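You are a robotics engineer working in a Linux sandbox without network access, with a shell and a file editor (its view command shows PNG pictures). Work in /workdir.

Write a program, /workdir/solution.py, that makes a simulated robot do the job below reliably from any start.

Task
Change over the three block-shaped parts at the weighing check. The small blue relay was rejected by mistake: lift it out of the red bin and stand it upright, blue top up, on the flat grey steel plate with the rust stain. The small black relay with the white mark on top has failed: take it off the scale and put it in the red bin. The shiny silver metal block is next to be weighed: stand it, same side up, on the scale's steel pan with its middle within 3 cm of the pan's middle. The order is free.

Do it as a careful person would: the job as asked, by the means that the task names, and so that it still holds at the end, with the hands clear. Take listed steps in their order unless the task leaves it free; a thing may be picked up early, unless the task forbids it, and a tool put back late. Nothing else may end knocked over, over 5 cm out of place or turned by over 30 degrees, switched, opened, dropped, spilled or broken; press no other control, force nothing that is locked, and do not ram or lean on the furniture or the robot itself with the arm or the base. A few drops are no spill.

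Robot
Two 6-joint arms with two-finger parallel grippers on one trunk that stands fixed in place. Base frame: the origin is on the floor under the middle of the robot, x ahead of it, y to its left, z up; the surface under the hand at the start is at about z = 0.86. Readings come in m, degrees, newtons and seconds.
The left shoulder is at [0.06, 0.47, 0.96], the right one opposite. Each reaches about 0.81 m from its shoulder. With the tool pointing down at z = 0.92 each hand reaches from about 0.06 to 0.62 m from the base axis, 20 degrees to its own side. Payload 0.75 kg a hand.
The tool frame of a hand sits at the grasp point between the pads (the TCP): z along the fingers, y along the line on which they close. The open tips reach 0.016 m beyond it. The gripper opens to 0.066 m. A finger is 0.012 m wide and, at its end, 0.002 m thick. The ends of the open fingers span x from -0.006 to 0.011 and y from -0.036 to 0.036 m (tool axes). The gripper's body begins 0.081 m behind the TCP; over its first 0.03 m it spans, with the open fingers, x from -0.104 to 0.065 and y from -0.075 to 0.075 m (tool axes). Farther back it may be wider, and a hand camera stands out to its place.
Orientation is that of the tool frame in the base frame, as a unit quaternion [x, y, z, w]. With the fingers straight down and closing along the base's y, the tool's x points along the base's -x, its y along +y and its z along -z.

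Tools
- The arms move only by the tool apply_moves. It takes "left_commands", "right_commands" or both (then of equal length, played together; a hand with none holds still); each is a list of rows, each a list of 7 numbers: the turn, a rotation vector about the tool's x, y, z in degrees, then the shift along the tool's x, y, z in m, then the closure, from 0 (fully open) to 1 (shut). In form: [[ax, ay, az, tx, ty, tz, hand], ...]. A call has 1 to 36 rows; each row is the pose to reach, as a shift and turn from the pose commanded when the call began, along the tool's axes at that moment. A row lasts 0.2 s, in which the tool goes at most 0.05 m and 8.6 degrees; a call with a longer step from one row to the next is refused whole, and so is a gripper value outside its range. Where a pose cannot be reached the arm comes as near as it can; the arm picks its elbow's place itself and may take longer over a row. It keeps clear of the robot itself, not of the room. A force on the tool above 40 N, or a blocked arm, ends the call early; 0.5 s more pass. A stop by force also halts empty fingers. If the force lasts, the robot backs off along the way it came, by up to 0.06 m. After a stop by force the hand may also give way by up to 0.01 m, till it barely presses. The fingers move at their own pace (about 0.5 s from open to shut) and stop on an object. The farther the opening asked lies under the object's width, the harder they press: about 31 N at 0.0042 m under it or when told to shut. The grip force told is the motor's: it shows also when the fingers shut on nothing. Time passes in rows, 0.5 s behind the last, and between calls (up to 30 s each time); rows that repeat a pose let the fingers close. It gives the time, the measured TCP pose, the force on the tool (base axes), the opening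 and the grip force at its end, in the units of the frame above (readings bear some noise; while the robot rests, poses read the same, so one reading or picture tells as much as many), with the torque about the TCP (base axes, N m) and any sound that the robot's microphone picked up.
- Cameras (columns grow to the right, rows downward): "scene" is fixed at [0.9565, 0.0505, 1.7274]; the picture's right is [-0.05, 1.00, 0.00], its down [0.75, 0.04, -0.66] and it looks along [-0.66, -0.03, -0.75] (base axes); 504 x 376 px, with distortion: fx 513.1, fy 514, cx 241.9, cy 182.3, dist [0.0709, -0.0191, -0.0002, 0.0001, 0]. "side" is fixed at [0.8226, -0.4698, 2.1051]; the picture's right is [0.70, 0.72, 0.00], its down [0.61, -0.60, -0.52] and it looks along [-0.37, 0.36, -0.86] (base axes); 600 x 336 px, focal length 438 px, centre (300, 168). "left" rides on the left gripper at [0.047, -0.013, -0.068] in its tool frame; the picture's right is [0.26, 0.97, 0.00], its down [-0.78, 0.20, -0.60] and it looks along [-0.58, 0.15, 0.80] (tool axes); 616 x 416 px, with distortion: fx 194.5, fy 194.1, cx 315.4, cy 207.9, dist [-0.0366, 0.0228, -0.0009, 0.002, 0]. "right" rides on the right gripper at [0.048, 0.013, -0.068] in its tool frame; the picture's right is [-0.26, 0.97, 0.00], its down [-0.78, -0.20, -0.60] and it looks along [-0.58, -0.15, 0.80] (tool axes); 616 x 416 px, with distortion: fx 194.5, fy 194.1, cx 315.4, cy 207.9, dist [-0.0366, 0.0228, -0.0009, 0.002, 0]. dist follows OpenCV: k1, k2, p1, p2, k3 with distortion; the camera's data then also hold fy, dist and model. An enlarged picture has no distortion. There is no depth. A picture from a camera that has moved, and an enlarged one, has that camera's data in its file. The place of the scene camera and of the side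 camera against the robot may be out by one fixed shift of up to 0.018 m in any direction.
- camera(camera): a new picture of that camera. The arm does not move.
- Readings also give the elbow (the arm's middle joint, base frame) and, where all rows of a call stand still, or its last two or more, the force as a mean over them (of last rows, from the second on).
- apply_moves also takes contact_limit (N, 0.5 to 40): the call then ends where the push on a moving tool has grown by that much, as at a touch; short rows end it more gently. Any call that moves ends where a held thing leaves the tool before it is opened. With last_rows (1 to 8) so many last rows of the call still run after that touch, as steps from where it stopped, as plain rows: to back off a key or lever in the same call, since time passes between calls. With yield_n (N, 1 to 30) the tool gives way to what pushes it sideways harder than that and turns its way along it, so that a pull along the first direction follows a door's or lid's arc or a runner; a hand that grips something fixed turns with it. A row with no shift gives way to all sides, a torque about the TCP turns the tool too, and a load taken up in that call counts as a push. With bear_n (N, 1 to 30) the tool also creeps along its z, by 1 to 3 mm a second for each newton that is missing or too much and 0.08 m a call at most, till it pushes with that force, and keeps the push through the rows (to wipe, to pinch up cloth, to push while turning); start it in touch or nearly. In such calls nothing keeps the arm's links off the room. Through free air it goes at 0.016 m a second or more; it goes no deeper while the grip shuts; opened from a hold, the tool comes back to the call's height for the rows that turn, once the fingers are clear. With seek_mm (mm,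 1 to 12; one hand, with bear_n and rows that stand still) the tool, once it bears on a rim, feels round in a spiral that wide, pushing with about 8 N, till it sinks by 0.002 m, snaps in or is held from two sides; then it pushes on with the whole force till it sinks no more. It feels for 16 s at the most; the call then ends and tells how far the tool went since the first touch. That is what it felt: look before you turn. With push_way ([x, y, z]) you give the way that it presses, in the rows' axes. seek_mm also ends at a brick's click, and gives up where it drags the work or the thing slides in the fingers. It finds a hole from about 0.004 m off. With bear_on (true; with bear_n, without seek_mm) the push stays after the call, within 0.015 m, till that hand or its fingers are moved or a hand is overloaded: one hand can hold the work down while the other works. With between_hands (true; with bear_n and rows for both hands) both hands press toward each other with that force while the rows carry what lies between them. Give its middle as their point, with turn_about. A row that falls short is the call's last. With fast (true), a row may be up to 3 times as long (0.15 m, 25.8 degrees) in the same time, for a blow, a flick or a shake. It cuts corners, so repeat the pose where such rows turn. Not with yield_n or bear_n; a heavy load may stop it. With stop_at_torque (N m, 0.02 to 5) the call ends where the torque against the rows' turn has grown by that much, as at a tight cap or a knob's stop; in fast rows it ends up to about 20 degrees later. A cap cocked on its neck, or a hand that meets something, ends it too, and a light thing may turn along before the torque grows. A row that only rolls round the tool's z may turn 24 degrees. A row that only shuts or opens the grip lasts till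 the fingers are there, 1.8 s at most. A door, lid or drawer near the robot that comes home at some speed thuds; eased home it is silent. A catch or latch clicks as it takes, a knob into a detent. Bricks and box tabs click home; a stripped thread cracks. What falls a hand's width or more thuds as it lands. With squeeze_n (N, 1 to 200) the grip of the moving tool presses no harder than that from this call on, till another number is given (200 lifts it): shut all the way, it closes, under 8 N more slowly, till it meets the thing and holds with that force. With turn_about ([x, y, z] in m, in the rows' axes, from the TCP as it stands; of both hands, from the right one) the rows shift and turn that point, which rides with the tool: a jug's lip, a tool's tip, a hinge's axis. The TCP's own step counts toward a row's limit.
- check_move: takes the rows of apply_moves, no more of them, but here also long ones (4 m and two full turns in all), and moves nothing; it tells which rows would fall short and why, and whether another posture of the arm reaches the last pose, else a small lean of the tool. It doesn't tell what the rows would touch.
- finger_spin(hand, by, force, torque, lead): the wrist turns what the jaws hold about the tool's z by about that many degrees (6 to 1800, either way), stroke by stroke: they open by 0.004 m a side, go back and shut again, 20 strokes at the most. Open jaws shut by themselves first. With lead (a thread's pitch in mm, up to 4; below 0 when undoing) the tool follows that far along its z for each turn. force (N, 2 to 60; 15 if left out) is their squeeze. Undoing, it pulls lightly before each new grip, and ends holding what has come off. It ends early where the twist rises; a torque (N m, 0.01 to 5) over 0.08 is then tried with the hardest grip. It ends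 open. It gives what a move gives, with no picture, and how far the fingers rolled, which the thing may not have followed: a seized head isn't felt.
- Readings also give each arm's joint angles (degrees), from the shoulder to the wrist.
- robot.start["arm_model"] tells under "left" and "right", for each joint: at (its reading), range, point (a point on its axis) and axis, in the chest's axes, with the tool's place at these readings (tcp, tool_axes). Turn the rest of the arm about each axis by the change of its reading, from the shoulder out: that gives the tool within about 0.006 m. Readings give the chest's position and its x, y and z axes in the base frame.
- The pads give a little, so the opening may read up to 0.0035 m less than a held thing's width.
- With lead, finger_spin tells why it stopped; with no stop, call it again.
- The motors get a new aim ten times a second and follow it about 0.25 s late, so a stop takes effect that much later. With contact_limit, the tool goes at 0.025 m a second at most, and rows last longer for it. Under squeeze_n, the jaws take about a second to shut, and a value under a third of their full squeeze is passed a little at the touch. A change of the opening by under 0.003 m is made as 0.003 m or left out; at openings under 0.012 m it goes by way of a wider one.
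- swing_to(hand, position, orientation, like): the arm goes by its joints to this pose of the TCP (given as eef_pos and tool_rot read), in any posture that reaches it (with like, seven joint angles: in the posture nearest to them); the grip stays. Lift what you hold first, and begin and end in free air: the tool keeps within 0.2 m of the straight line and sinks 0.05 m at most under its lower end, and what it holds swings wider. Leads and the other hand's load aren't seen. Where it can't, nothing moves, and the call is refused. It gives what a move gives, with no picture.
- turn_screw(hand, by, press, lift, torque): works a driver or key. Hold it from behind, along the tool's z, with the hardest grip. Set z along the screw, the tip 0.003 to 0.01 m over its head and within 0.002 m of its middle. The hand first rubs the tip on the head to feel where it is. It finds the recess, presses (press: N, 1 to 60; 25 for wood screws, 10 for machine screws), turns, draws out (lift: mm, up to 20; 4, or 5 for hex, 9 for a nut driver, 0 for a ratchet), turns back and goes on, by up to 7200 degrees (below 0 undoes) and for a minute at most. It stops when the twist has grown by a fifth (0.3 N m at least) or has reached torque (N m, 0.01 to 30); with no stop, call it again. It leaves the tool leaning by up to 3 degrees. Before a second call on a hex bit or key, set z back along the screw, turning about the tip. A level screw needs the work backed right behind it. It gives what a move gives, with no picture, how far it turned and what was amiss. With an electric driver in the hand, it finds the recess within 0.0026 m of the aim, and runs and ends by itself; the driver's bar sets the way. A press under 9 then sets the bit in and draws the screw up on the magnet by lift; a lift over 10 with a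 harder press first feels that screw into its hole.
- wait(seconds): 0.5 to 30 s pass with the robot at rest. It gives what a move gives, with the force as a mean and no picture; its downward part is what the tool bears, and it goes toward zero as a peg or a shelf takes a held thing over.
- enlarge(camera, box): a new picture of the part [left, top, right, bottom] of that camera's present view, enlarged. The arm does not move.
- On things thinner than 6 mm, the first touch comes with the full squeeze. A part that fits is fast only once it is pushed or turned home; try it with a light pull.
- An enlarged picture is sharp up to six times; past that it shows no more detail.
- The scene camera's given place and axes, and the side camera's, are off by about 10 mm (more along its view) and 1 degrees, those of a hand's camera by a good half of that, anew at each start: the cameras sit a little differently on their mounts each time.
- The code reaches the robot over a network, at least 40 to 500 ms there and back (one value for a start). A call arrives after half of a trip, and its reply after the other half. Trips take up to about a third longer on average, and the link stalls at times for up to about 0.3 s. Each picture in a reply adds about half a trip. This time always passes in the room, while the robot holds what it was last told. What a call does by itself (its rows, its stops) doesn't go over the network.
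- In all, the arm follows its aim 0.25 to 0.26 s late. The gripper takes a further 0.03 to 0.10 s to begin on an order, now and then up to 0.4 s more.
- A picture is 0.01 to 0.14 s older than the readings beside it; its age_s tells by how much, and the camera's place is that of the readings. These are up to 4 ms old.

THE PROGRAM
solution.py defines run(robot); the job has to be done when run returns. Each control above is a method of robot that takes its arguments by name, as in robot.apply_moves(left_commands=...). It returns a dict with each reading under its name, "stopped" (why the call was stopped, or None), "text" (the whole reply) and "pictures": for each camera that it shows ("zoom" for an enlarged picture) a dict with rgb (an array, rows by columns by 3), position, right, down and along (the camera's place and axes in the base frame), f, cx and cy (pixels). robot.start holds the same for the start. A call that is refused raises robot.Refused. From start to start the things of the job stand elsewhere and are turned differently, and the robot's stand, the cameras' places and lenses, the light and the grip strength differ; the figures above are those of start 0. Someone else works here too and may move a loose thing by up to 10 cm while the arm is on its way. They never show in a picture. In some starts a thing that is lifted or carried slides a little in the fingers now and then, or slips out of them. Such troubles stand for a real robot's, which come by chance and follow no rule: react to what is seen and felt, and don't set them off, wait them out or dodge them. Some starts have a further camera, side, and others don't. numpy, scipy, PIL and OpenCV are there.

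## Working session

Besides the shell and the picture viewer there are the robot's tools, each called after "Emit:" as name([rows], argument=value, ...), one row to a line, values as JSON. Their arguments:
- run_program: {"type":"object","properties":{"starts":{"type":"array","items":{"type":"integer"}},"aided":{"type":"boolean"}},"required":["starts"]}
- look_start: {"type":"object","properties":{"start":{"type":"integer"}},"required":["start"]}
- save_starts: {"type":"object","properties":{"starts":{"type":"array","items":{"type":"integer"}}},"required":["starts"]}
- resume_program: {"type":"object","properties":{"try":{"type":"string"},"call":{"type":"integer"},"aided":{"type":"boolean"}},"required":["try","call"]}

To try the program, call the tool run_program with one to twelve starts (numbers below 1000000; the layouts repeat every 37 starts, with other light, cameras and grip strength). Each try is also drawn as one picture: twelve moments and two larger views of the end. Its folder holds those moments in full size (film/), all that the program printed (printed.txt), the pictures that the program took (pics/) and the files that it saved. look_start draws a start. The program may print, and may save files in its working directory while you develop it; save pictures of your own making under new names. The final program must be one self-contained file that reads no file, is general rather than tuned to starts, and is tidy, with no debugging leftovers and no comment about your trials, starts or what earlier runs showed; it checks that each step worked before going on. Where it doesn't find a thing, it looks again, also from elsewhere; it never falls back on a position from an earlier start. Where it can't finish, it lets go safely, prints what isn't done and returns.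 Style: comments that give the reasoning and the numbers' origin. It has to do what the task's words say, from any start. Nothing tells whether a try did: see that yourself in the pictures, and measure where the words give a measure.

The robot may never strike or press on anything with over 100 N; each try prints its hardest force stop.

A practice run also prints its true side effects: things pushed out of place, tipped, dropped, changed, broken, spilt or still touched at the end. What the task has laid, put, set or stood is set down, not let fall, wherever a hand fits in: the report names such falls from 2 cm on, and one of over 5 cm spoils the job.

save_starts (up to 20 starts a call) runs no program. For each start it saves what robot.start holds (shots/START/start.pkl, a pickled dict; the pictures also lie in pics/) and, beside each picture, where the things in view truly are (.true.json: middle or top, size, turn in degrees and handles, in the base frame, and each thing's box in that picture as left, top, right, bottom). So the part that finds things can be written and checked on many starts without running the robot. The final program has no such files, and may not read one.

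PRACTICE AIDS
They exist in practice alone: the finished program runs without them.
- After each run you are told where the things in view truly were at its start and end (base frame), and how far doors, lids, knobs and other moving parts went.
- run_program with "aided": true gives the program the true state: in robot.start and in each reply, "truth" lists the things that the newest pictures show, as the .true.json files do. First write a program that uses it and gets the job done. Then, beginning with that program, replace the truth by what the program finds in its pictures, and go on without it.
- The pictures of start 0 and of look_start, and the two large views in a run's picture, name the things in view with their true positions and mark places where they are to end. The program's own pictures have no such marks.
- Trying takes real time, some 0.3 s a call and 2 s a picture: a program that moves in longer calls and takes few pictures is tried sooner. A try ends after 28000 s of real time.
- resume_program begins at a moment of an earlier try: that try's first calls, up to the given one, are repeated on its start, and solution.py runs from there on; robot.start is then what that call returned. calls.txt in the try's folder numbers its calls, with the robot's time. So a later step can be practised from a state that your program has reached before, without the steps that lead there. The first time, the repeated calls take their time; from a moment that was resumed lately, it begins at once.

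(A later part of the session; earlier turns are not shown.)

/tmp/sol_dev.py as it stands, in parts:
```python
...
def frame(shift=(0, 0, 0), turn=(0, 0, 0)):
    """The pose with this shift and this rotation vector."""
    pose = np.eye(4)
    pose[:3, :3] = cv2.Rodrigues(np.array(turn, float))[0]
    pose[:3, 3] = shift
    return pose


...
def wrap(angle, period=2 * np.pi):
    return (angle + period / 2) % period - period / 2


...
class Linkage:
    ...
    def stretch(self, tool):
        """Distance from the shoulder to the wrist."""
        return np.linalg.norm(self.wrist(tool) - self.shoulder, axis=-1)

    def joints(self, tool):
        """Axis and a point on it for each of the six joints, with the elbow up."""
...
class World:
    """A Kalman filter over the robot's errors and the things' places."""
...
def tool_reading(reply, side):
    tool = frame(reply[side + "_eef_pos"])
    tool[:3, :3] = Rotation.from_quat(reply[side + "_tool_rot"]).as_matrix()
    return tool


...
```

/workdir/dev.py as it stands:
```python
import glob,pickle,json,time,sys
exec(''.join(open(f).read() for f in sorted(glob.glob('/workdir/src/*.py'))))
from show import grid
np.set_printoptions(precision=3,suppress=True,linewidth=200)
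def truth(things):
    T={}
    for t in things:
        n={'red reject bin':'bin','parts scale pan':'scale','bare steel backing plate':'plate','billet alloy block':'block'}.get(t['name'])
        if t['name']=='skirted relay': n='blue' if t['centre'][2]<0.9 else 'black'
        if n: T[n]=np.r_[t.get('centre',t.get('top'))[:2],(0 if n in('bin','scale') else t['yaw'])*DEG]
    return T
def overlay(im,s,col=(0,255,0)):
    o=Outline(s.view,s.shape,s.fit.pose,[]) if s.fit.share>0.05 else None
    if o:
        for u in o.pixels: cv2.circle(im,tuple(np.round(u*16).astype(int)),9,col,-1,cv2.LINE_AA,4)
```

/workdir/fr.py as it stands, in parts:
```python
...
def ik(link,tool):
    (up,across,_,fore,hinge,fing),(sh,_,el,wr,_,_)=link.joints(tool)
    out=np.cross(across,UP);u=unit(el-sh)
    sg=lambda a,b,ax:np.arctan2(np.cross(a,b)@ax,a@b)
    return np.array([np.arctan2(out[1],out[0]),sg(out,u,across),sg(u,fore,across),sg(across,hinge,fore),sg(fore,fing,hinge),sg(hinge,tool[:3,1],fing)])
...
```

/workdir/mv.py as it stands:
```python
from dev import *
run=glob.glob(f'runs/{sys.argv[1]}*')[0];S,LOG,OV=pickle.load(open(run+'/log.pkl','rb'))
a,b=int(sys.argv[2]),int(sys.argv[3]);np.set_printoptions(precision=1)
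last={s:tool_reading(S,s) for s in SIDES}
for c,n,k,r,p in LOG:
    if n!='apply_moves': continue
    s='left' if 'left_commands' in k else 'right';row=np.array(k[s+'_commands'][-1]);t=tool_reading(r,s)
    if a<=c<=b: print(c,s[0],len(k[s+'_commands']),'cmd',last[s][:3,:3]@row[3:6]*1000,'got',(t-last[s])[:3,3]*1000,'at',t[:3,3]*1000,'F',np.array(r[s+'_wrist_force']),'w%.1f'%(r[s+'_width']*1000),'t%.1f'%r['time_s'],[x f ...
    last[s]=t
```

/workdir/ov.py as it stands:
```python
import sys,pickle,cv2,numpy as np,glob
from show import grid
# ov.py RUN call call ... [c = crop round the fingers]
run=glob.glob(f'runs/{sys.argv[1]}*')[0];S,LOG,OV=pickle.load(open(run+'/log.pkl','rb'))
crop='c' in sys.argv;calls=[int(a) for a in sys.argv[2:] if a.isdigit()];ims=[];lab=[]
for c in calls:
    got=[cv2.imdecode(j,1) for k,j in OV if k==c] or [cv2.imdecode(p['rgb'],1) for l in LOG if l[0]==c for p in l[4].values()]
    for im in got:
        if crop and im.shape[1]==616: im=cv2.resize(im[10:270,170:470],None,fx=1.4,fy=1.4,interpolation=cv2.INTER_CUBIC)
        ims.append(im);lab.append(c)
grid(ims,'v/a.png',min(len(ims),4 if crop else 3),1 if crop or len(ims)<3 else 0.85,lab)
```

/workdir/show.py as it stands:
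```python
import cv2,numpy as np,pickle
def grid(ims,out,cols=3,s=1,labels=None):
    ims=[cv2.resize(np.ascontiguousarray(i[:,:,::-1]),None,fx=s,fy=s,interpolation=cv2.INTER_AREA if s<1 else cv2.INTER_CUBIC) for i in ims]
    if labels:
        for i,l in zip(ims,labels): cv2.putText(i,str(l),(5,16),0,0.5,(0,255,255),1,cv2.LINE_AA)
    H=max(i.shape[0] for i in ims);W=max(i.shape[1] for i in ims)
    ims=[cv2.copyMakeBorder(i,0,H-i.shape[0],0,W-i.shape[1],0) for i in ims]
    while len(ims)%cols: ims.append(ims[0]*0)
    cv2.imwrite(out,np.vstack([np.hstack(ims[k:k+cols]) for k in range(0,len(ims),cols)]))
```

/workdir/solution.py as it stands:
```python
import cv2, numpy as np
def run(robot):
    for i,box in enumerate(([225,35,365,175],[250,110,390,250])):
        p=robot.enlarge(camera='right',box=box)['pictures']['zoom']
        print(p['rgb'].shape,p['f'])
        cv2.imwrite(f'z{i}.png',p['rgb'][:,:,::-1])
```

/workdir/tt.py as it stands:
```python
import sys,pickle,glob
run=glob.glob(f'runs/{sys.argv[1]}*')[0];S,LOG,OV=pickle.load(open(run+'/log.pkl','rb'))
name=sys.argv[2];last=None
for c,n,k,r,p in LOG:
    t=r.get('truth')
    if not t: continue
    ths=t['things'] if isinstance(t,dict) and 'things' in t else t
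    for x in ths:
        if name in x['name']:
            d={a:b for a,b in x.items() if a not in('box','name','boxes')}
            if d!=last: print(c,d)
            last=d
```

Emit:
resume_program(try="010_start43", call=119, aided=true)

```text
start 43: the program ran to its end; ended at 203 s after 2 calls; force stops 0; side effects: none; picture: runs/011_start43/film.png
truly, at the start (base frame, m): skirted relay middle [0.45, 0.15, 0.887], turned -90.0 degrees; bare steel backing plate middle [0.302, 0.34, 0.865], turned -28.0 degrees; skirted relay middle [0.34, -0.21, 0.933], turned -171.0 degrees; red reject bin middle [0.49, 0.15, 0.922], turned -90.0 degrees; billet alloy block middle [0.248, 0.089, 0.883], turned 65.0 degrees; parts scale pan top [0.445, -0.16, 0.91], turned -180.0 degrees; scale tare key middle [0.265, -0.27, 0.894], slid to -0.0 (shut 0.0, open 0.002); scale power key middle [0.265, -0.22, 0.894], slid to -0.0 (shut 0.0, open 0.002); parts scale middle [0.41, -0.16, 0.885], turned -180.0 degrees
truly, at the end (base frame, m): skirted relay middle [0.304, 0.342, 0.893], turned -91.0 degrees; bare steel backing plate middle [0.302, 0.34, 0.865], turned -28.0 degrees; skirted relay middle [0.46, 0.148, 0.887], turned -90.0 degrees; red reject bin middle [0.49, 0.15, 0.922], turned -90.0 degrees; billet alloy block middle [0.248, 0.089, 0.883], turned 65.0 degrees; parts scale pan top [0.445, -0.16, 0.91], turned 180.0 degrees; parts scale middle [0.41, -0.16, 0.885], turned 180.0 degrees; scale power key middle [0.265, -0.22, 0.894], slid to -0.0 (shut 0.0, open 0.002); wire brush middle [0.3, 0.65, 0.88], turned -90.0 degrees; scale tare key middle [0.265, -0.27, 0.894], slid to -0.0 (shut 0.0, open 0.002); sponge middle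 [0.535, 0.56, 0.876]; degreaser spray bottle trigger middle [0.535, 0.757, 1.085], turned to -0.0 degrees (shut 0.0, open 20.0); degreaser spray bottle middle [0.535, 0.72, 0.995], turned -90.0 degrees
truly, parts that move: scale tare key slides from 0 (shut) to 2 (open) mm: -0 at the start, -0 to -0 on the way, -0 at the end; scale power key slides from 0 (shut) to 2 (open) mm: -0 at the start, -0 to -0 on the way, -0 at the end; degreaser spray bottle trigger turns from 0 (shut) to 20 (open) degrees: -0 at the start, -0 to -0 on the way, -0 at the end
(417, 616, 3) 569.2
(417, 616, 3) 572.8
```

Emit:
resume_program(try="010_start43", call=150, aided=true)

```text
start 43: the program ran to its end; ended at 259 s after 2 calls; force stops 0; side effects: billet block tipped; billet block was dropped, not set down; billet alloy block was let fall 11 cm into its place; picture: runs/012_start43/film.png
truly, at the start (base frame, m): skirted relay middle [0.45, 0.15, 0.887], turned -90.0 degrees; bare steel backing plate middle [0.302, 0.34, 0.865], turned -28.0 degrees; skirted relay middle [0.34, -0.21, 0.933], turned -171.0 degrees; red reject bin middle [0.49, 0.15, 0.922], turned -90.0 degrees; billet alloy block middle [0.248, 0.089, 0.883], turned 65.0 degrees; parts scale pan top [0.445, -0.16, 0.91], turned -180.0 degrees; scale tare key middle [0.265, -0.27, 0.894], slid to -0.0 (shut 0.0, open 0.002); scale power key middle [0.265, -0.22, 0.894], slid to -0.0 (shut 0.0, open 0.002); parts scale middle [0.41, -0.16, 0.885], turned -180.0 degrees
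truly, at the end (base frame, m): skirted relay middle [0.304, 0.342, 0.893], turned -91.0 degrees; bare steel backing plate middle [0.302, 0.34, 0.865], turned -28.0 degrees; skirted relay middle [0.46, 0.148, 0.887], turned -90.0 degrees; red reject bin middle [0.49, 0.15, 0.922], turned -90.0 degrees; billet alloy block middle [0.247, -0.093, 0.915], turned 80.0 degrees; parts scale pan top [0.445, -0.16, 0.91], turned 180.0 degrees; parts scale middle [0.41, -0.16, 0.885], turned 180.0 degrees; scale power key middle [0.265, -0.22, 0.894], slid to -0.0 (shut 0.0, open 0.002); wire brush middle [0.3, 0.65, 0.88], turned -90.0 degrees; scale tare key middle [0.265, -0.27, 0.894], slid to -0.0 (shut 0.0, open 0.002); sponge middle [0.535, 0.56, 0.876]; machined pump bracket middle [0.731, 0.098, 0.871], turned -90.0 degrees; degreaser spray bottle trigger middle [0.535, 0.757, 1.085], turned to -0.0 degrees (shut 0.0, open 20.0); steering hose fitting middle [0.741, 0.233, 0.87], turned -90.0 degrees; degreaser spray bottle middle [0.535, 0.72, 0.995], turned -90.0 degrees
truly, parts that move: scale tare key slides from 0 (shut) to 2 (open) mm: -0 at the start, -0 to -0 on the way, -0 at the end; scale power key slides from 0 (shut) to 2 (open) mm: -0 at the start, -0 to -0 on the way, -0 at the end; degreaser spray bottle trigger turns from 0 (shut) to 20 (open) degrees: -0 at the start, -0 to -0 on the way, -0 at the end
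(417, 616, 3) 569.2
(417, 616, 3) 572.8
```

```bash
cd /workdir; cp /tmp/sol_dev.py solution.py; python3 - <<'E'
import cv2
from show import grid
grid([cv2.imread(f)[:,:,::-1] for f in ['runs/011_start43/z0.png','runs/012_start43/z0.png','runs/012_start43/z1.png']],'v/a.png',3,0.85)
E
ls runs/012_start43 runs/012_start43/film; cat runs/012_start43/calls.txt | tail -8 | cut -c1-200
```

```text
runs/012_start43:
calls.txt
film
film.png
pics
printed.txt
solution.py
z0.png
z1.png

runs/012_start43/film:
00_201s.png
01_201s.png
02_212s.png
03_212s.png
04_225s.png
05_225s.png
06_240s.png
07_240s.png
08_254s.png
09_254s.png
10_259s.png
11_259s.png
145 251.2 s apply_moves
146 252.5 s apply_moves
147 254.0 s apply_moves
148 255.4 s apply_moves
149 256.9 s apply_moves
150 258.0 s apply_moves
151 258.4 s enlarge
152 258.9 s enlarge
```

View /workdir/v/a.png

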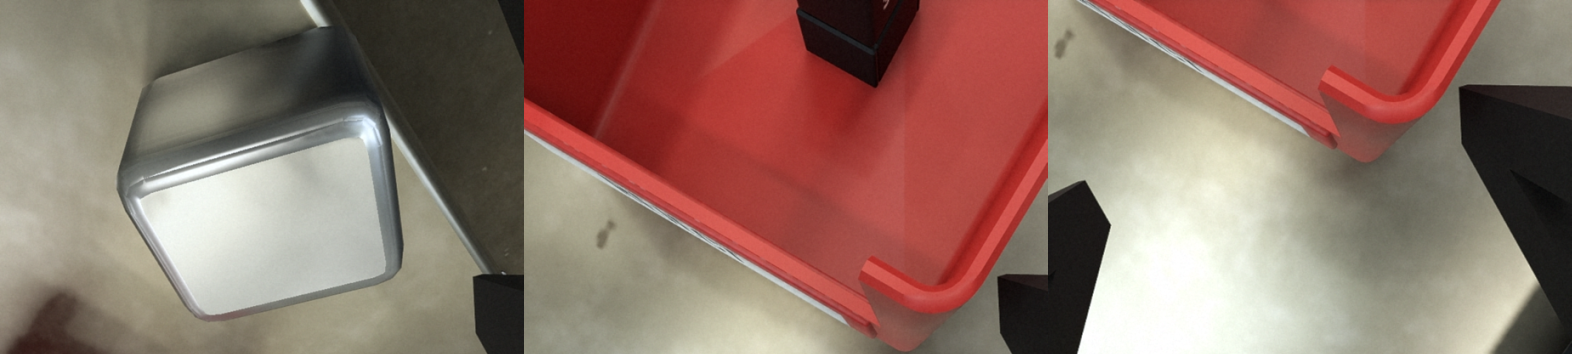

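```bash
cd /workdir; python3 mv.py 010_start41 136 156;  python3 mv.py 010_start45 128 135; for s in 42 44; do echo == $s; grep -B3 -A4 "MISHAP the silver\|MISHAP the black relay is not st" runs/010_start$s/trace.txt | cut -c1-170; done
```

```text
136 r 3 cmd [  0.1   0.1 -27.4] got [  1.4   3.5 -24.3] at [234.3 195.3 933.5] F [ -5.4 -21.9  -2.1] w65.8 t239.8 []
137 r 3 cmd [ -1.1  -2.3 -30.4] got [ -0.6  -3.3 -27.7] at [233.7 192.  905.8] F [1.9 4.2 4.6] w65.8 t241.3 []
138 r 1 cmd [ -0.3   1.4 -11.9] got [ -0.9   0.6 -16.2] at [232.8 192.6 889.6] F [ -6.9 -30.6  -1.7] w65.8 t242.5 []
140 r 1 cmd [0.8 2.  5.4] got [0.7 1.9 4.6] at [233.5 194.5 894.2] F [ -8.1 -29.8  -2.4] w65.8 t244.6 []
141 r 2 cmd [ 0.  0. -0.] got [0.2 1.3 0.1] at [233.7 195.8 894.3] F [ 3.8 14.3  7.1] w40.9 t246.1 []
142 r 3 cmd [-0.   0.2 42.8] got [-0.9 -3.6  5.5] at [232.8 192.2 899.8] F [ 2.5 11.7 -8.5] w40.9 t247.9 []
143 r 3 cmd [ 0.8  5.1 62.4] got [-0.8 -0.7 -2.7] at [232.  191.5 897.1] F [ -4.8 -19.6  -4.7] w40.9 t249.4 []
144 r 3 cmd [-0.  -0.4 41.3] got [-1.  -3.  11.6] at [231.  188.5 908.7] F [  3.4  11.7 -10. ] w40.9 t250.9 []
145 r 3 cmd [ 1.2  5.2 71. ] got [-0.1  2.  16.7] at [230.9 190.5 925.4] F [ 4.3 13.2  2. ] w40.9 t252.6 []
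146 r 3 cmd [-0.1 -0.4 40.8] got [-0.1 -1.2  9. ] at [230.8 189.3 934.4] F [  1.3   3.8 -11.5] w40.9 t254.1 []
147 r 1 cmd [ 0.3  2.8 43.6] got [-0.1  1.3  3.1] at [230.7 190.6 937.5] F [-1.5 -8.4 -3.2] w40.9 t255.7 []
148 r 3 cmd [-0.1 -0.4 42.4] got [ -1.3  -5.5 -21. ] at [229.4 185.1 916.5] F [ -3.6 -15.4  -4.2] w40.9 t257.1 []
149 r 3 cmd [-0.  -0.4 37.8] got [-1.1 -2.4  9.6] at [228.3 182.7 926.1] F [ 4.3 21.3 -7.5] w40.9 t258.7 []
150 r 2 cmd [ 1.7  4.  53.4] got [ 0.3 -0.1  8.9] at [228.6 182.6 935. ] F [-0.8 -4.6 -1.7] w40.9 t260.0 []
151 r 3 cmd [-0.1 -0.4 44.6] got [-0.3 -0.5 11.4] at [228.3 182.1 946.4] F [0.5 4.3 1.4] w40.9 t261.9 []
152 r 3 cmd [-0.  -0.3 33. ] got [-0.8 -1.4  8.9] at [227.5 180.7 955.3] F [ 1.7  4.3 -7.1] w40.9 t263.4 []
153 r 1 cmd [ 1.   2.  24.1] got [ 0.7  1.8 16.2] at [228.2 182.5 971.5] F [ 8.  30.8  0. ] w40.9 t264.6 []
154 r 6 cmd [ 54.8 -69.8   8.2] got [ 55.2 -68.4  11.7] at [283.4 114.1 983.2] F [11.9 27.9  0.9] w40.9 t266.7 []
155 r 6 cmd [ 54.3 -72.4  -3. ] got [ 55.2 -74.2  -0.6] at [338.6  39.9 982.6] F [12.9 20.4 -2.3] w40.9 t268.8 []
156 r 6 cmd [ 53.4 -69.4  -4.7] got [ 54.8 -68.5  -1.4] at [393.4 -28.6 981.2] F [15.2 17.5 -4.3] w40.9 t271.0 []
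128 r 1 cmd [1.2 3.8 8.8] got [1.7 3.9 7.6] at [236.  118.9 883.7] F [ -7.  -20.1  -0.6] w65.7 t204.0 []
129 r 2 cmd [-0.  0. -0.] got [0.  0.2 0. ] at [236.  119.1 883.7] F [-2.5 -7.4  3. ] w41.0 t205.4 []
130 r 3 cmd [ 0.2  1.  43. ] got [-0.6 -1.8 12.4] at [235.4 117.3 896.1] F [ 9.8 25.  -6.5] w41.0 t206.8 []
131 r 3 cmd [ 2.1  4.9 64.3] got [-0.2  2.1 26.3] at [235.2 119.4 922.4] F [1.1 2.6 3.5] w41.0 t208.1 []
132 r 3 cmd [ 0.1  0.1 35.7] got [-0.6 -2.  -0.1] at [234.6 117.4 922.3] F [  0.5   1.9 -10.6] w41.0 t209.5 []
133 r 1 cmd [ 1.2  4.2 41.7] got [ 0.8  5.3 40.5] at [235.4 122.7 962.8] F [11.1 29.  -1. ] w41.0 t210.6 []
134 r 1 cmd [-0.2 -2.9  0.2] got [-0.2 -2.8  2.5] at [235.2 119.9 965.3] F [13.6 36.2  1.4] w41.0 t211.7 []
135 r 6 cmd [ 55.8 -68.6   2.6] got [ 54.7 -67.7   6.9] at [289.9  52.2 972.2] F [15.  26.3  0.9] w41.0 t213.7 []
== 42
115 TAKE silver block left (291,152,64) z860 w43 tilt-40 h29 yaw-26 cost4.0
125   refresh silver block left True m0.62 c1.00 s0.87 (291,152,63) z860
129   refresh silver block left False m0.76 c0.30 s0.92 (292,152,63) z860
129 MISHAP the silver block is not where it was
129 FIND ['silver block']
139   afresh silver block scene 0.72 (291,152,64) z860
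139  locate silver block True (291,152,62) z860 [(0.29, (28, 15)), (0.29, (28, 15)), (0.2, (28, 14)), (0.19, (30, 16)), (0.13, (28, 15)), (-0.07, (30, 20)), (-0.09, (30, 
139 TAKE silver block left (291,152,62) z860 w43 tilt-40 h29 yaw-28 cost4.0
146   refresh silver block left True m0.63 c1.00 s0.88 (292,152,61) z860
150   refresh red bin left False m0.43 c1.00 s0.53 (496,199,-0) z860
150   refresh silver block left False m0.77 c0.28 s0.95 (292,152,61) z860
150 MISHAP the silver block is not where it was
150 FIND ['silver block']
160   afresh silver block right 0.56 (293,151,69) z860
160  locate silver block True (292,152,64) z860 [(0.31, (28, 15)), (0.29, (28, 15)), (0.18, (30, 14)), (0.17, (30, 16)), (0.12, (28, 15)), (-0.08, (30, 20)), (-0.08, (30,
160 TAKE silver block left (292,152,64) z860 w43 tilt-40 h29 yaw-26 cost4.0
--
187    settle n6 [ 1.1 -0.9 17.7] [0.1 0.2 0.2] lag [ 2.9 -1.5 47.7]
189   touch [2.5, -0.0] dz -8.2 Fz [-4.8, 6.3, 8.2]
193   refresh silver block left False m0.39 c1.00 s0.87 (452,-116,30) z910
193 MISHAP the silver block is not standing where it was set down
193 FIND ['silver block']
203   afresh silver block right 0.59 (445,-114,31) z910
203  locate silver block True (445,-114,30) z910 [(0.21, (45, -11)), (0.21, (44, -11)), (0.14, (45, -11)), (0.14, (44, -12)), (0.13, (44, -12)), (0.13, (44, -10)), (0.08,
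203 TAKE silver block right (445,-114,30) z910 w43 tilt-5 h27 yaw120 cost0.1
== 44
106   in hand m0.91 s0.57 [0.  0.1 1.4] [ 0.1 -0.8  0.1]
110   touch [10.5, 0.0] dz 0.8 Fz [5.7, 12.5, 10.7]
114   refresh black relay left True m0.85 c1.00 s1.00 (455,132,0) z864
114 MISHAP the black relay is not standing where it was set down
114 FIND ['black relay']
125   afresh black relay side 0.89 (454,143,-3) z864
125  locate black relay True (455,143,-1) z864 [(0.37, (46, 14)), (0.37, (45, 14)), (0.37, (45, 14)), (0.36, (45, 14)), (0.36, (45, 14)), (0.12, (45, 14)), (-0.22, (46, 1
125 TAKE black relay left (455,143,-1) z864 w27 tilt0 h33 yaw-91 cost2.9
--
154 TAKE silver block right (305,114,-15) z860 w43 tilt-40 h29 yaw75 cost6.5
165   refresh silver block right True m0.61 c1.00 s1.00 (306,115,-17) z860
171   refresh silver block right False m0.52 c0.23 s0.95 (306,115,-17) z860
171 MISHAP the silver block is not where it was
171 FIND ['silver block']
183   afresh silver block side 0.58 (306,115,-20) z860
183  locate silver block True (307,115,-16) z860 [(0.24, (31, 12)), (0.24, (31, 11)), (0.23, (31, 11)), (0.17, (30, 11)), (0.14, (31, 11)), (0.12, (31, 12)), (0.11, (31, 
183 TAKE silver block right (307,115,-16) z860 w43 tilt-40 h29 yaw74 cost6.2
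191   refresh silver block right True m0.65 c1.00 s0.97 (307,116,-17) z860
195   refresh silver block right False m0.53 c0.33 s0.94 (308,116,-17) z860
195 MISHAP the silver block is not where it was
195 FIND ['silver block']
207   afresh silver block left 0.57 (308,116,-19) z860
207  locate silver block True (308,116,-16) z860 [(0.23, (31, 12)), (0.23, (31, 12)), (0.23, (31, 12)), (0.12, (30, 12)), (0.11, (31, 11)), (0.11, (31, 12)), (0.11, (31, 
207 TAKE silver block right (308,116,-16) z860 w43 tilt-40 h29 yaw74 cost6.2
216   refresh silver block right True m0.66 c1.00 s0.95 (308,116,-17) z860
220   refresh silver block right False m0.55 c0.33 s0.94 (309,117,-17) z860
220 MISHAP the silver block is not where it was
220 FIND ['silver block']
231   afresh silver block left 0.58 (309,116,-19) z860
231  locate silver block True (309,117,-16) z860 [(0.23, (31, 12)), (0.23, (31, 12)), (0.23, (31, 12)), (0.13, (31, 12)), (0.13, (31, 12)), (0.12, (31, 12)), (0.1, (32, 1
231 TAKE silver block right (309,117,-16) z860 w43 tilt-40 h29 yaw74 cost6.2
```

```bash
cd /workdir; sed -n '/^160 TAKE/,/^203 TAKE/p' runs/010_start42/trace.txt | cut -c1-170;  python3 mv.py 010_start42 172 192; python3 tt.py 010_start42 billet | sed -n '/^17[0-9]/,/^19[2-9]/p' | cut -c1-160; python3 ov.py 010_start42 125 129 186 193;cp v/a.png v/b.png; python3 ov.py 010_start44 106 114 165 171; python3 - <<'E'
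import cv2,numpy as np
a,b=cv2.imread('/workdir/v/a.png'),cv2.imread('/workdir/v/b.png');print(a.shape,b.shape)
E
```

```text
160 TAKE silver block left (292,152,64) z860 w43 tilt-40 h29 yaw-26 cost4.0
167   refresh silver block left True m0.64 c1.00 s0.88 (292,152,62) z860
171   refresh red bin left False m0.41 c1.00 s0.51 (496,199,-0) z860
171   refresh silver block left True m0.75 c0.42 s0.95 (292,152,62) z860
172   fingers 0 -> 41.0 31.7
172 DELIVER silver block left (array([ 448., -112.,  910.]), -60, 0)
180   in hand m0.56 s0.76 [-0.9 -1.3 -4.9] [-1.4 -1.8  0.6]
187    settle n6 [ 1.1 -0.9 17.7] [0.1 0.2 0.2] lag [ 2.9 -1.5 47.7]
189   touch [2.5, -0.0] dz -8.2 Fz [-4.8, 6.3, 8.2]
193   refresh silver block left False m0.39 c1.00 s0.87 (452,-116,30) z910
193 MISHAP the silver block is not standing where it was set down
193 FIND ['silver block']
203   afresh silver block right 0.59 (445,-114,31) z910
203  locate silver block True (445,-114,30) z910 [(0.21, (45, -11)), (0.21, (44, -11)), (0.14, (45, -11)), (0.14, (44, -12)), (0.13, (44, -12)), (0.13, (44, -10)), (0.08,
203 TAKE silver block right (445,-114,30) z910 w43 tilt-5 h27 yaw120 cost0.1
172 l 2 cmd [ 0. -0.  0.] got [ 0.5  0.  -0.6] at [289.4 148.8 887.2] F [ 0.1 -1.9  6.4] w41.0 t281.9 []
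173 l 3 cmd [ 0.3  0.8 42.7] got [-2.5  5.2 25.9] at [286.9 154.  913.1] F [  2.2  -0.7 -12. ] w41.0 t283.3 []
174 l 3 cmd [ 4.5 -6.4 59.2] got [ 3.7 -6.  57.3] at [290.6 148.  970.4] F [  1.3   0.  -12.1] w41.0 t284.7 []
175 l 6 cmd [ 42.5 -73.7  -1.9] got [ 41.4 -72.1  11.4] at [332.   75.9 981.8] F [-7.8 11.4 -2.9] w41.0 t286.7 []
176 l 6 cmd [ 44.7 -76.7 -11.6] got [ 44.2 -79.  -11. ] at [376.2  -3.1 970.8] F [-8.9 15.  -6.2] w41.0 t288.8 []
177 l 6 cmd [ 44.2 -74.   -0. ] got [ 44.8 -73.3  -1.2] at [421.  -76.4 969.6] F [-15.1  20.9  -6.8] w41.0 t290.8 []
178 l 3 cmd [ 21.2 -39.    1.6] got [ 22.  -39.8   1.8] at [ 443.  -116.2  971.4] F [-18.5  26.   -7.8] w41.0 t292.2 []
179 l 1 cmd [-0.7  0.9  1. ] got [ 0.2 -0.4  0. ] at [ 443.2 -116.6  971.4] F [-5.   6.9 -1.8] w41.0 t293.2 []
181 l 2 cmd [ -4.6   2.4 -16.2] got [ -1.5   4.6 -35.8] at [ 441.7 -112.   935.6] F [ 19.5 -26.9   1.2] w41.0 t295.1 []
182 l 1 cmd [-2.1 -2.5 12. ] got [-3.4 -2.3  0.5] at [ 438.3 -114.3  936.1] F [ 16.2 -24.9  -3.1] w41.0 t296.2 []
183 l 1 cmd [0.8 0.8 0.1] got [-0.5 -0.8  0.5] at [ 437.8 -115.1  936.6] F [ 19.3 -31.6  -2.3] w41.0 t297.2 []
184 l 1 cmd [0.8 1.  0.1] got [-0.8  0.6  0.5] at [ 437.  -114.5  937.1] F [ 19.7 -31.6  -1.5] w41.0 t298.2 []
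185 l 1 cmd [ 1.   0.2 -0.1] got [1.4 0.2 0.2] at [ 438.4 -114.3  937.3] F [ 16.3 -25.1  -4. ] w41.0 t299.2 []
186 l 1 cmd [-0.2  0.   0. ] got [-0.9  0.3 -0.3] at [ 437.5 -114.   937. ] F [ 19.6 -31.6  -2.5] w41.0 t300.2 []
187 l 1 cmd [ 0.4 -0.2 -0. ] got [0.1 0.1 0.3] at [ 437.6 -113.9  937.3] F [ 12.9 -20.5  -4.8] w41.0 t301.2 []
188 l 15 cmd [ 0. -0.  0.] got [ 3.  -3.4 -2.5] at [ 440.6 -117.3  934.8] F [ 11.9 -19.2   6.3] w41.0 t305.1 ['bear_n', 'push_way']
189 l 15 cmd [ 0.  0. -0.] got [ 0.2 -0.2  0. ] at [ 440.8 -117.5  934.8] F [  9.  -14.7   8.2] w41.0 t308.9 ['bear_n', 'push_way']
190 l 2 cmd [0. 0. 0.] got [ 0.1 -0.3  0.1] at [ 440.9 -117.8  934.9] F [  8.2 -11.6   3.2] w65.9 t310.7 []
191 l 3 cmd [ 0.2  0.3 39. ] got [-1.3  2.2 16.6] at [ 439.6 -115.6  951.5] F [-5.9  8.4 -7.1] w65.9 t312.1 []
192 l 2 cmd [ 2.6 -2.9 48.3] got [ 3.2 -2.2 40. ] at [ 442.8 -117.8  991.5] F [-0.6  0.8 -8.3] w65.9 t313.4 []
172 {'centre': [0.287, 0.153, 0.883], 'size': [0.043, 0.054, 0.046], 'yaw': -117.0, 'tilt': 0, 'foot_top_z': [0.86, 0.906]}
173 {'centre': [0.284, 0.158, 0.909], 'size': [0.043, 0.054, 0.046], 'yaw': -117.0, 'tilt': 3, 'foot_top_z': [0.884, 0.934]}
174 {'centre': [0.287, 0.152, 0.966], 'size': [0.043, 0.054, 0.046], 'yaw': -117.0, 'tilt': 0, 'foot_top_z': [0.943, 0.989]}
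175 {'centre': [0.329, 0.08, 0.978], 'size': [0.043, 0.054, 0.046], 'yaw': -125.0, 'tilt': 1, 'foot_top_z': [0.955, 1.002]}
176 {'centre': [0.374, 0.001, 0.968], 'size': [0.043, 0.054, 0.046], 'yaw': -135.0, 'tilt': 1, 'foot_top_z': [0.944, 0.992]}
177 {'centre': [0.42, -0.071, 0.967], 'size': [0.043, 0.054, 0.046], 'yaw': -145.0, 'tilt': 1, 'foot_top_z': [0.944, 0.991]}
178 {'centre': [0.442, -0.111, 0.969], 'size': [0.043, 0.054, 0.046], 'yaw': -149.0, 'tilt': 2, 'foot_top_z': [0.945, 0.993]}
181 {'centre': [0.441, -0.107, 0.933], 'size': [0.043, 0.054, 0.046], 'yaw': -148.0, 'tilt': 1, 'foot_top_z': [0.91, 0.957]}
182 {'centre': [0.437, -0.109, 0.934], 'size': [0.043, 0.054, 0.046], 'yaw': -148.0, 'tilt': 1, 'foot_top_z': [0.91, 0.957]}
183 {'centre': [0.437, -0.11, 0.934], 'size': [0.043, 0.054, 0.046], 'yaw': -149.0, 'tilt': 2, 'foot_top_z': [0.91, 0.958]}
184 {'centre': [0.437, -0.109, 0.935], 'size': [0.043, 0.054, 0.046], 'yaw': -149.0, 'tilt': 2, 'foot_top_z': [0.91, 0.959]}
185 {'centre': [0.438, -0.109, 0.935], 'size': [0.043, 0.054, 0.046], 'yaw': -148.0, 'tilt': 2, 'foot_top_z': [0.911, 0.959]}
186 {'centre': [0.437, -0.108, 0.934], 'size': [0.043, 0.054, 0.046], 'yaw': -148.0, 'tilt': 2, 'foot_top_z': [0.91, 0.959]}
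187 {'centre': [0.437, -0.108, 0.935], 'size': [0.043, 0.054, 0.046], 'yaw': -148.0, 'tilt': 2, 'foot_top_z': [0.911, 0.959]}
188 {'centre': [0.441, -0.112, 0.933], 'size': [0.043, 0.054, 0.046], 'yaw': -148.0, 'tilt': 0, 'foot_top_z': [0.91, 0.956]}
190 {'centre': [0.441, -0.113, 0.933], 'size': [0.043, 0.054, 0.046], 'yaw': -148.0, 'tilt': 0, 'foot_top_z': [0.91, 0.956]}
220 {'centre': [0.44, -0.113, 0.933], 'size': [0.043, 0.054, 0.046], 'yaw': -148.0, 'tilt': 0, 'foot_top_z': [0.91, 0.956]}
221 {'centre': [0.439, -0.114, 0.959], 'size': [0.043, 0.054, 0.046], 'yaw': -148.0, 'tilt': 1, 'foot_top_z': [0.935, 0.983]}
222 {'centre': [0.44, -0.113, 0.962], 'size': [0.043, 0.054, 0.046], 'yaw': -148.0, 'tilt': 1, 'foot_top_z': [0.939, 0.986]}
223 {'centre': [0.444, -0.111, 0.959], 'size': [0.043, 0.054, 0.046], 'yaw': 178.0, 'tilt': 2, 'foot_top_z': [0.934, 0.983]}
224 {'centre': [0.442, -0.11, 0.967], 'size': [0.043, 0.054, 0.046], 'yaw': 143.0, 'tilt': 1, 'foot_top_z': [0.943, 0.99]}
225 {'centre': [0.442, -0.109, 0.966], 'size': [0.043, 0.054, 0.046], 'yaw': 138.0, 'tilt': 1, 'foot_top_z': [0.943, 0.989]}
226 {'centre': [0.441, -0.11, 0.966], 'size': [0.043, 0.054, 0.046], 'yaw': 137.0, 'tilt': 1, 'foot_top_z': [0.943, 0.99]}
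228 {'centre': [0.441, -0.112, 0.962], 'size': [0.043, 0.054, 0.046], 'yaw': 137.0, 'tilt': 1, 'foot_top_z': [0.938, 0.985]}
229 {'centre': [0.44, -0.113, 0.949], 'size': [0.043, 0.054, 0.046], 'yaw': 137.0, 'tilt': 3, 'foot_top_z': [0.924, 0.973]}
230 {'centre': [0.442, -0.11, 0.946], 'size': [0.043, 0.054, 0.046], 'yaw': 137.0, 'tilt': 3, 'foot_top_z': [0.922, 0.97]}
231 {'centre': [0.445, -0.108, 0.933], 'size': [0.043, 0.054, 0.046], 'yaw': 137.0, 'tilt': 0, 'foot_top_z': [0.91, 0.956]}
(708, 1572, 3) (354, 1572, 3)
```

```bash
cd /workdir; cat fr.py; python3 - <<'E'
import pickle
S,LOG,OV=pickle.load(open('/workdir/runs/010_start42/log.pkl','rb'))
import pprint;pprint.pprint(S['arm_model']['left'],width=200)
print(LOG[180][3].keys())
E
```

```text
from dev import *
def ik(link,tool):
    (up,across,_,fore,hinge,fing),(sh,_,el,wr,_,_)=link.joints(tool)
    out=np.cross(across,UP);u=unit(el-sh)
    sg=lambda a,b,ax:np.arctan2(np.cross(a,b)@ax,a@b)
    return np.array([np.arctan2(out[1],out[0]),sg(out,u,across),sg(u,fore,across),sg(across,hinge,fore),sg(fore,fing,hinge),sg(hinge,tool[:3,1],fing)])
if __name__=='__main__':
    run=glob.glob(f'runs/{sys.argv[1]}*')[0];S,LOG,OV=pickle.load(open(run+'/log.pkl','rb'));W=World(S)
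    cmd={s:tool_reading(S,s) for s in SIDES};q={s:ik(W.links[s],cmd[s]) for s in SIDES};D={s:[] for s in SIDES}
    for c,n,k,r,p in LOG:
        if n!='apply_moves': continue
        s='left' if 'left_commands' in k else 'right';row=np.array(k[s+'_commands'][-1]);cmd[s]=cmd[s]@frame(row[3:6],row[:3]*DEG)
        qn=ik(W.links[s],tool_reading(r,s));D[s].append(np.r_[c,wrap(qn-q[s])/DEG,wrap(ik(W.links[s],cmd[s])-qn)/DEG]);q[s]=qn
        if c in(20,70): print(qn/DEG,r[s+'_joint angles'])
    im=np.full((520,1560,3),255,np.uint8)
    for a,s in enumerate(SIDES):
        d=np.array(D[s])
        for j in range(6):
            ox,oy=260*j+130,260*a+130;cv2.line(im,(ox-125,oy),(ox+125,oy),(150,150,150));cv2.line(im,(ox,oy-125),(ox,oy+125),(150,150,150))
            for g in range(-3,4): cv2.line(im,(ox-4,oy-35*g),(ox+4,oy-35*g),(0,0,0))
            for row in d: cv2.circle(im,(int(ox+120*np.tanh(row[1+j]/4)),int(oy-35*row[7+j])),2,(200,0,0) if row[0]<180 else (0,0,200),-1)
    cv2.imwrite('v/a.png',im)
{'at': [37.27, -3.23, 0.0, 71.86, 0.05, 111.91, 37.21],
 'axis': [[0.0, 0.0, -1.0], [0.6055, 0.7958, 0.0], [0.0, 0.0, 0.0], [0.6055, 0.7958, 0.0], [-0.7411, 0.5639, -0.3642], [0.6058, 0.7956, -0.0009], [0.0081, -0.0051, 1.0]],
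 'point': [[0.06, 0.47, -0.048], [0.06, 0.47, 0.0], [0.06, 0.47, 0.0], [0.0939, 0.4442, 0.3029], [0.2421, 0.3314, 0.3757], [0.3162, 0.275, 0.4121], [0.3154, 0.2756, 0.3074]],
 'range': [[-175.0, 175.0], [-104.0, 70.0], [0.0, 0.0], [2.0, 178.0], [-175.0, 175.0], [-105.0, 126.0], [-175.0, 175.0]],
 'slides': [False, False, False, False, False, False, False],
 'tcp': [0.3147, 0.276, 0.2124],
 'tool_axes': [[-1.0, 0.0006, 0.0073], [0.0006, 1.0, 0.0051], [-0.0073, 0.0051, -1.0]]}
dict_keys(['stopped', 'text', 'time_s', 'left_eef_pos', 'left_tool_rot', 'left_wrist_force', 'left_wrist_torque', 'left_width', 'left_grasp_force', 'left_joint angles', 'left_elbow', 'right_eef_pos', 'right_tool_rot', 'right_wrist_force', 'right_wrist_torque', 'right_width', 'right_grasp_force', 'right_joint angles', 'right_elbow', "left joints allow a turn about the tool's z of", 'chest position', 'chest axes', 'truth'])
```

View /workdir/v/a.png

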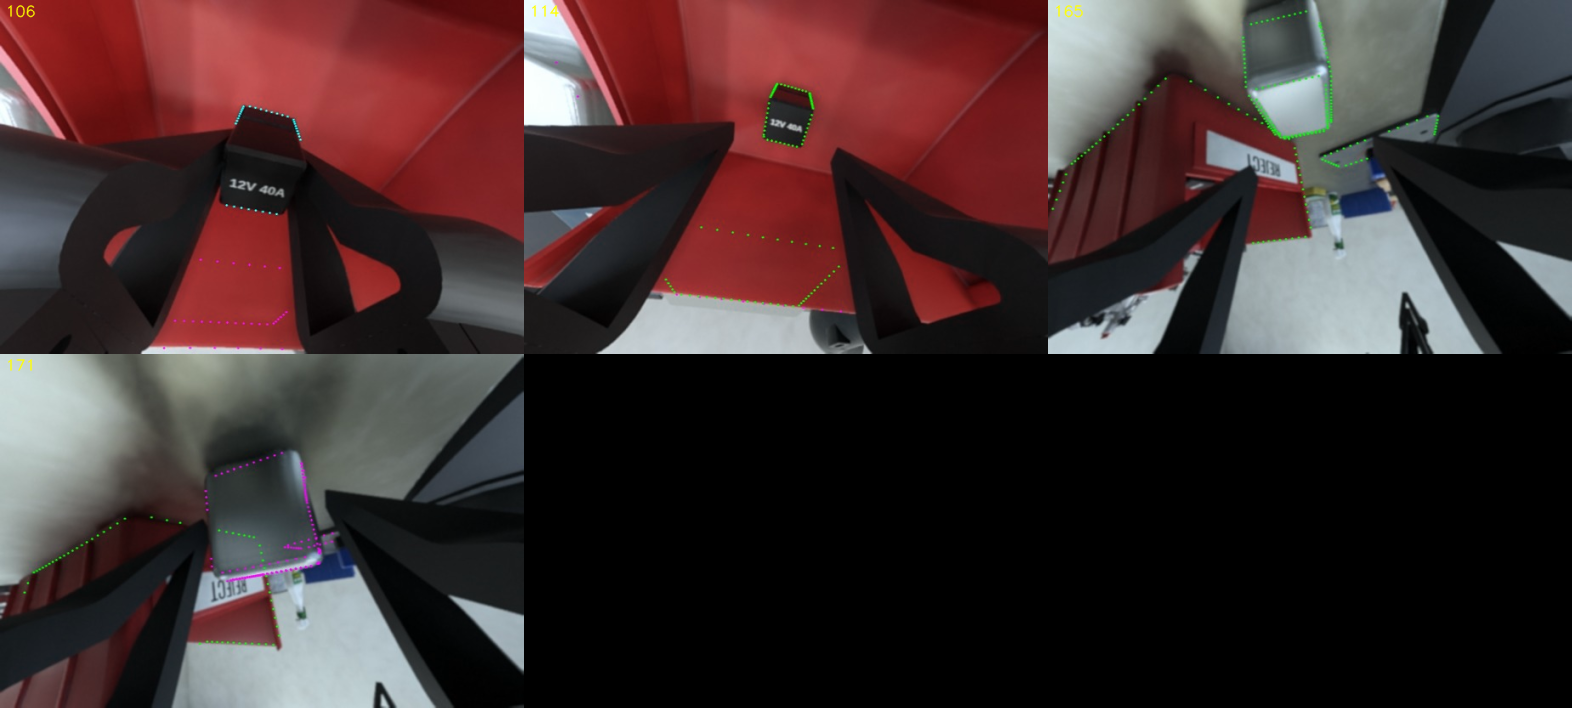

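```bash
cd /workdir; cat > fr2.py <<'E'
from dev import *
from fr import ik
rows=[]
for run in sorted(glob.glob('runs/009_*')+glob.glob('runs/010_*')):
    S,LOG,OV=pickle.load(open(run+'/log.pkl','rb'));W=World(S);st=int(run.split('start')[1])
    cmd={s:tool_reading(S,s) for s in SIDES};q={s:ik(W.links[s],cmd[s]) for s in SIDES};qc=dict(q);valid={s:True for s in SIDES}
    for c,n,k,r,p in LOG:
        if n!='apply_moves': continue
        s='left' if 'left_commands' in k else 'right';L=W.links[s];t=tool_reading(r,s)
        path=[cmd[s]@frame(np.array(x[3:6]),np.array(x[:3])*DEG) for x in k[s+'_commands']]
        cmd[s]=path[-1]
        if r['stopped'] or 'bear_n' in k: cmd[s]=t;q[s]=qc[s]=ik(L,t);continue
        qn=ik(L,t);qq=ik(L,cmd[s]);load=0
        if r[s+'_grasp_force']>15 and r[s+'_width']>0.02: load=2 if r[s+'_width']>0.035 else 1
        # torque of unit weight at the tcp and at wrist about each joint
        ax,pt=L.joints(t);tq=[np.cross(t[:3,3]-p_,-UP)@a for a,p_ in zip(ax,pt)]
        el=pt[2];tqe=np.cross(el-pt[1],-UP)@ax[1]
        mono=[ (np.sign(wrap(ik(L,path[-1])-ik(L,path[max(len(path)-2,0)]))[j]) if len(path)>1 else 0) for j in range(6)]
        rows.append(np.r_[st,SIDES.index(s),c,load,wrap(qn-q[s])/DEG,wrap(qq-qn)/DEG,tq,tqe,mono,len(path),L.stretch(t),t[2,3]]);q[s]=qn;qc[s]=qq
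D=np.array(rows);np.save('fric.npy',D);print(D.shape)
np.set_printoptions(precision=2)
for st in np.unique(D[:,0]):
  for a in (0,1):
    d=D[(D[:,0]==st)&(D[:,1]==a)&(D[:,3]<2)];out=[]
    for j in range(6):
        o=[]
        for sg in (1,-1):
            m=(sg*d[:,4+j]>0.5)&(sg*d[:,23+j]>=0);o.append('%5.2f~%.2f'%(np.median(d[m,10+j]),d[m,10+j].std()) if m.sum()>1 else '    -     ')
        out.append(' '.join(o))
    print(int(st),a,' | '.join(out))
E
python3 fr2.py
```

```text
(1753, 32)
3 0  0.25~0.12 -0.05~0.15 | -0.06~0.24 -2.41~0.64 |  0.65~0.37 -0.79~0.62 |     -      -0.29~0.20 |  0.20~0.43 -0.45~0.25 |  0.27~0.24 -0.07~0.25
3 1  0.18~0.19 -0.22~0.30 |  0.34~0.52 -1.19~0.72 |  0.29~0.44 -1.00~0.62 |  0.11~0.34 -0.39~0.24 |  0.38~0.43 -0.23~0.31 |  0.17~0.26 -0.15~0.45
11 0  0.11~0.13 -0.23~0.15 | -0.03~0.47 -1.77~0.49 |  0.05~0.46 -0.94~0.53 |  0.36~0.29  0.02~0.13 |  0.39~0.25 -0.16~0.30 |  0.12~0.21 -0.36~0.28
11 1  0.21~0.22 -0.43~0.61 |  0.62~0.49 -1.62~0.71 |  0.18~0.40 -0.90~0.45 |  0.34~0.32 -0.10~0.41 |  0.23~0.26 -0.14~0.26 | -0.08~0.29 -0.09~0.33
12 0  0.11~0.10 -0.18~0.12 |  0.06~0.32 -2.12~0.44 |  0.01~0.48 -1.10~0.70 |  0.28~0.28  0.03~0.22 |  0.54~0.48 -0.19~0.30 |  0.07~0.23 -0.34~0.25
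12 1 -0.18~0.46     -      | -0.03~0.31 -1.74~0.55 |  0.69~0.23 -0.59~0.39 | -0.44~0.08  0.33~0.26 |  0.06~0.37 -0.71~0.21 |  0.00~0.25 -0.36~0.13
19 0 -0.04~0.17 -0.28~0.09 |  0.11~0.47 -1.85~0.49 |  0.35~0.58 -1.12~1.05 |  0.54~0.22 -0.03~0.21 |  0.41~0.58 -0.26~0.37 |  0.20~0.15 -0.40~0.18
19 1  0.07~0.26 -0.33~0.18 |  0.06~0.22 -1.86~0.58 |  0.47~0.33 -0.95~0.62 |  0.20~0.32  0.33~0.18 |  0.24~0.49 -0.61~0.30 |  0.20~0.19 -0.30~0.22
38 0 -0.01~0.29 -0.10~0.21 |  0.23~0.33 -1.80~0.45 |  0.42~0.55 -0.75~0.72 |  0.43~0.32  0.05~0.14 |  0.23~0.33 -0.27~0.32 |  0.12~0.21 -0.36~0.23
38 1  0.01~0.13  0.20~0.26 |  0.03~0.40 -1.95~0.56 |  0.51~0.46 -0.59~0.67 |  0.92~0.32 -0.02~0.24 | -0.11~0.58 -0.69~0.38 |  0.36~0.37 -0.35~0.35
39 0  0.11~0.22 -0.26~0.25 |  0.07~0.43 -1.74~0.36 |  0.36~0.42 -0.90~0.54 |  0.11~0.13 -0.04~0.01 |  0.47~0.29 -0.21~0.28 |  0.25~0.25 -0.10~0.25
39 1  0.08~0.26 -0.12~0.50 |  0.30~0.51 -2.14~0.76 |  0.34~0.77 -0.80~0.91 |  0.77~0.30  0.08~0.37 |  0.28~0.53 -0.31~0.81 |  0.20~0.37 -0.49~0.42
41 0  0.33~0.30  0.05~0.13 | -0.30~0.61 -1.61~0.62 |  0.36~0.32 -0.90~0.42 |  0.22~0.10 -0.20~0.09 |  0.38~0.29 -0.35~0.26 |  0.34~0.25 -0.07~0.24
41 1  0.17~0.15 -0.34~0.07 |  0.28~0.32 -1.90~0.55 |  0.23~0.69 -0.87~0.60 |  0.36~0.36  0.08~0.36 |  0.45~0.39 -0.34~0.49 |  0.09~0.33 -0.27~0.18
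42 0  0.09~0.29 -0.43~0.20 | -0.10~0.57 -1.50~0.70 |  0.09~0.45 -0.86~0.62 |  0.18~0.42 -0.06~0.27 |  0.51~0.46 -0.12~0.28 | -0.01~0.25 -0.17~0.45
42 1  0.09~0.19 -0.21~0.23 |  0.35~0.31 -1.65~0.61 |  0.21~0.81 -1.83~0.82 |  0.31~0.25  0.08~0.33 |  0.24~0.55 -0.29~0.56 |  0.15~0.29 -0.25~0.19
43 0  0.21~0.25 -0.13~0.07 |  0.21~0.37 -1.50~0.36 |  0.05~0.42 -1.13~0.58 |  0.02~0.07 -0.21~0.12 |  0.60~0.35 -0.10~0.26 |  0.25~0.23 -0.29~0.27
43 1 -0.03~0.19 -0.20~0.24 |  0.19~0.39 -1.67~0.75 |  0.23~0.48 -0.72~0.66 |  0.26~0.35  0.17~0.28 |  0.14~0.54 -0.38~0.38 |  0.00~0.29 -0.39~0.30
44 0 -0.03~0.22 -0.59~0.28 |  0.42~0.46 -1.39~0.66 |  0.18~0.47 -1.34~0.74 |  0.41~0.17  0.11~0.17 |  0.51~0.38 -0.20~0.32 |  0.07~0.22 -0.44~0.26
44 1 -0.03~0.24 -0.64~0.31 |  0.01~0.27 -2.13~0.50 |  0.08~0.49 -1.06~0.43 |  0.37~0.28  0.11~0.22 |  0.37~0.26 -0.54~0.28 |  0.36~0.35 -0.18~0.34
45 0  0.06~0.12 -0.38~0.11 |  0.36~0.44 -1.40~0.48 |  0.30~0.50 -1.06~0.71 |  0.30~0.13 -0.03~0.09 |  0.61~0.49 -0.18~0.26 |  0.27~0.27 -0.31~0.25
45 1  0.24~0.27  0.30~0.32 |  0.64~0.37 -1.46~0.52 | -0.02~0.81 -0.94~0.60 |  0.11~0.29 -0.04~0.30 |  0.44~0.39 -0.23~0.45 |  0.47~0.15  0.01~0.28
52 0  0.25~0.13 -0.21~0.13 |  0.22~0.32 -1.70~0.57 |  0.17~0.39 -1.11~0.42 |  0.16~0.27 -0.15~0.25 |  0.33~0.23 -0.20~0.30 |  0.21~0.22 -0.15~0.32
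52 1  0.08~0.12  0.18~0.33 |  0.20~0.25 -1.56~0.34 | -0.16~1.04 -1.14~1.04 |  0.07~0.21 -0.29~0.24 |  0.64~0.66 -0.10~0.81 |  0.33~0.38  0.01~0.41
```

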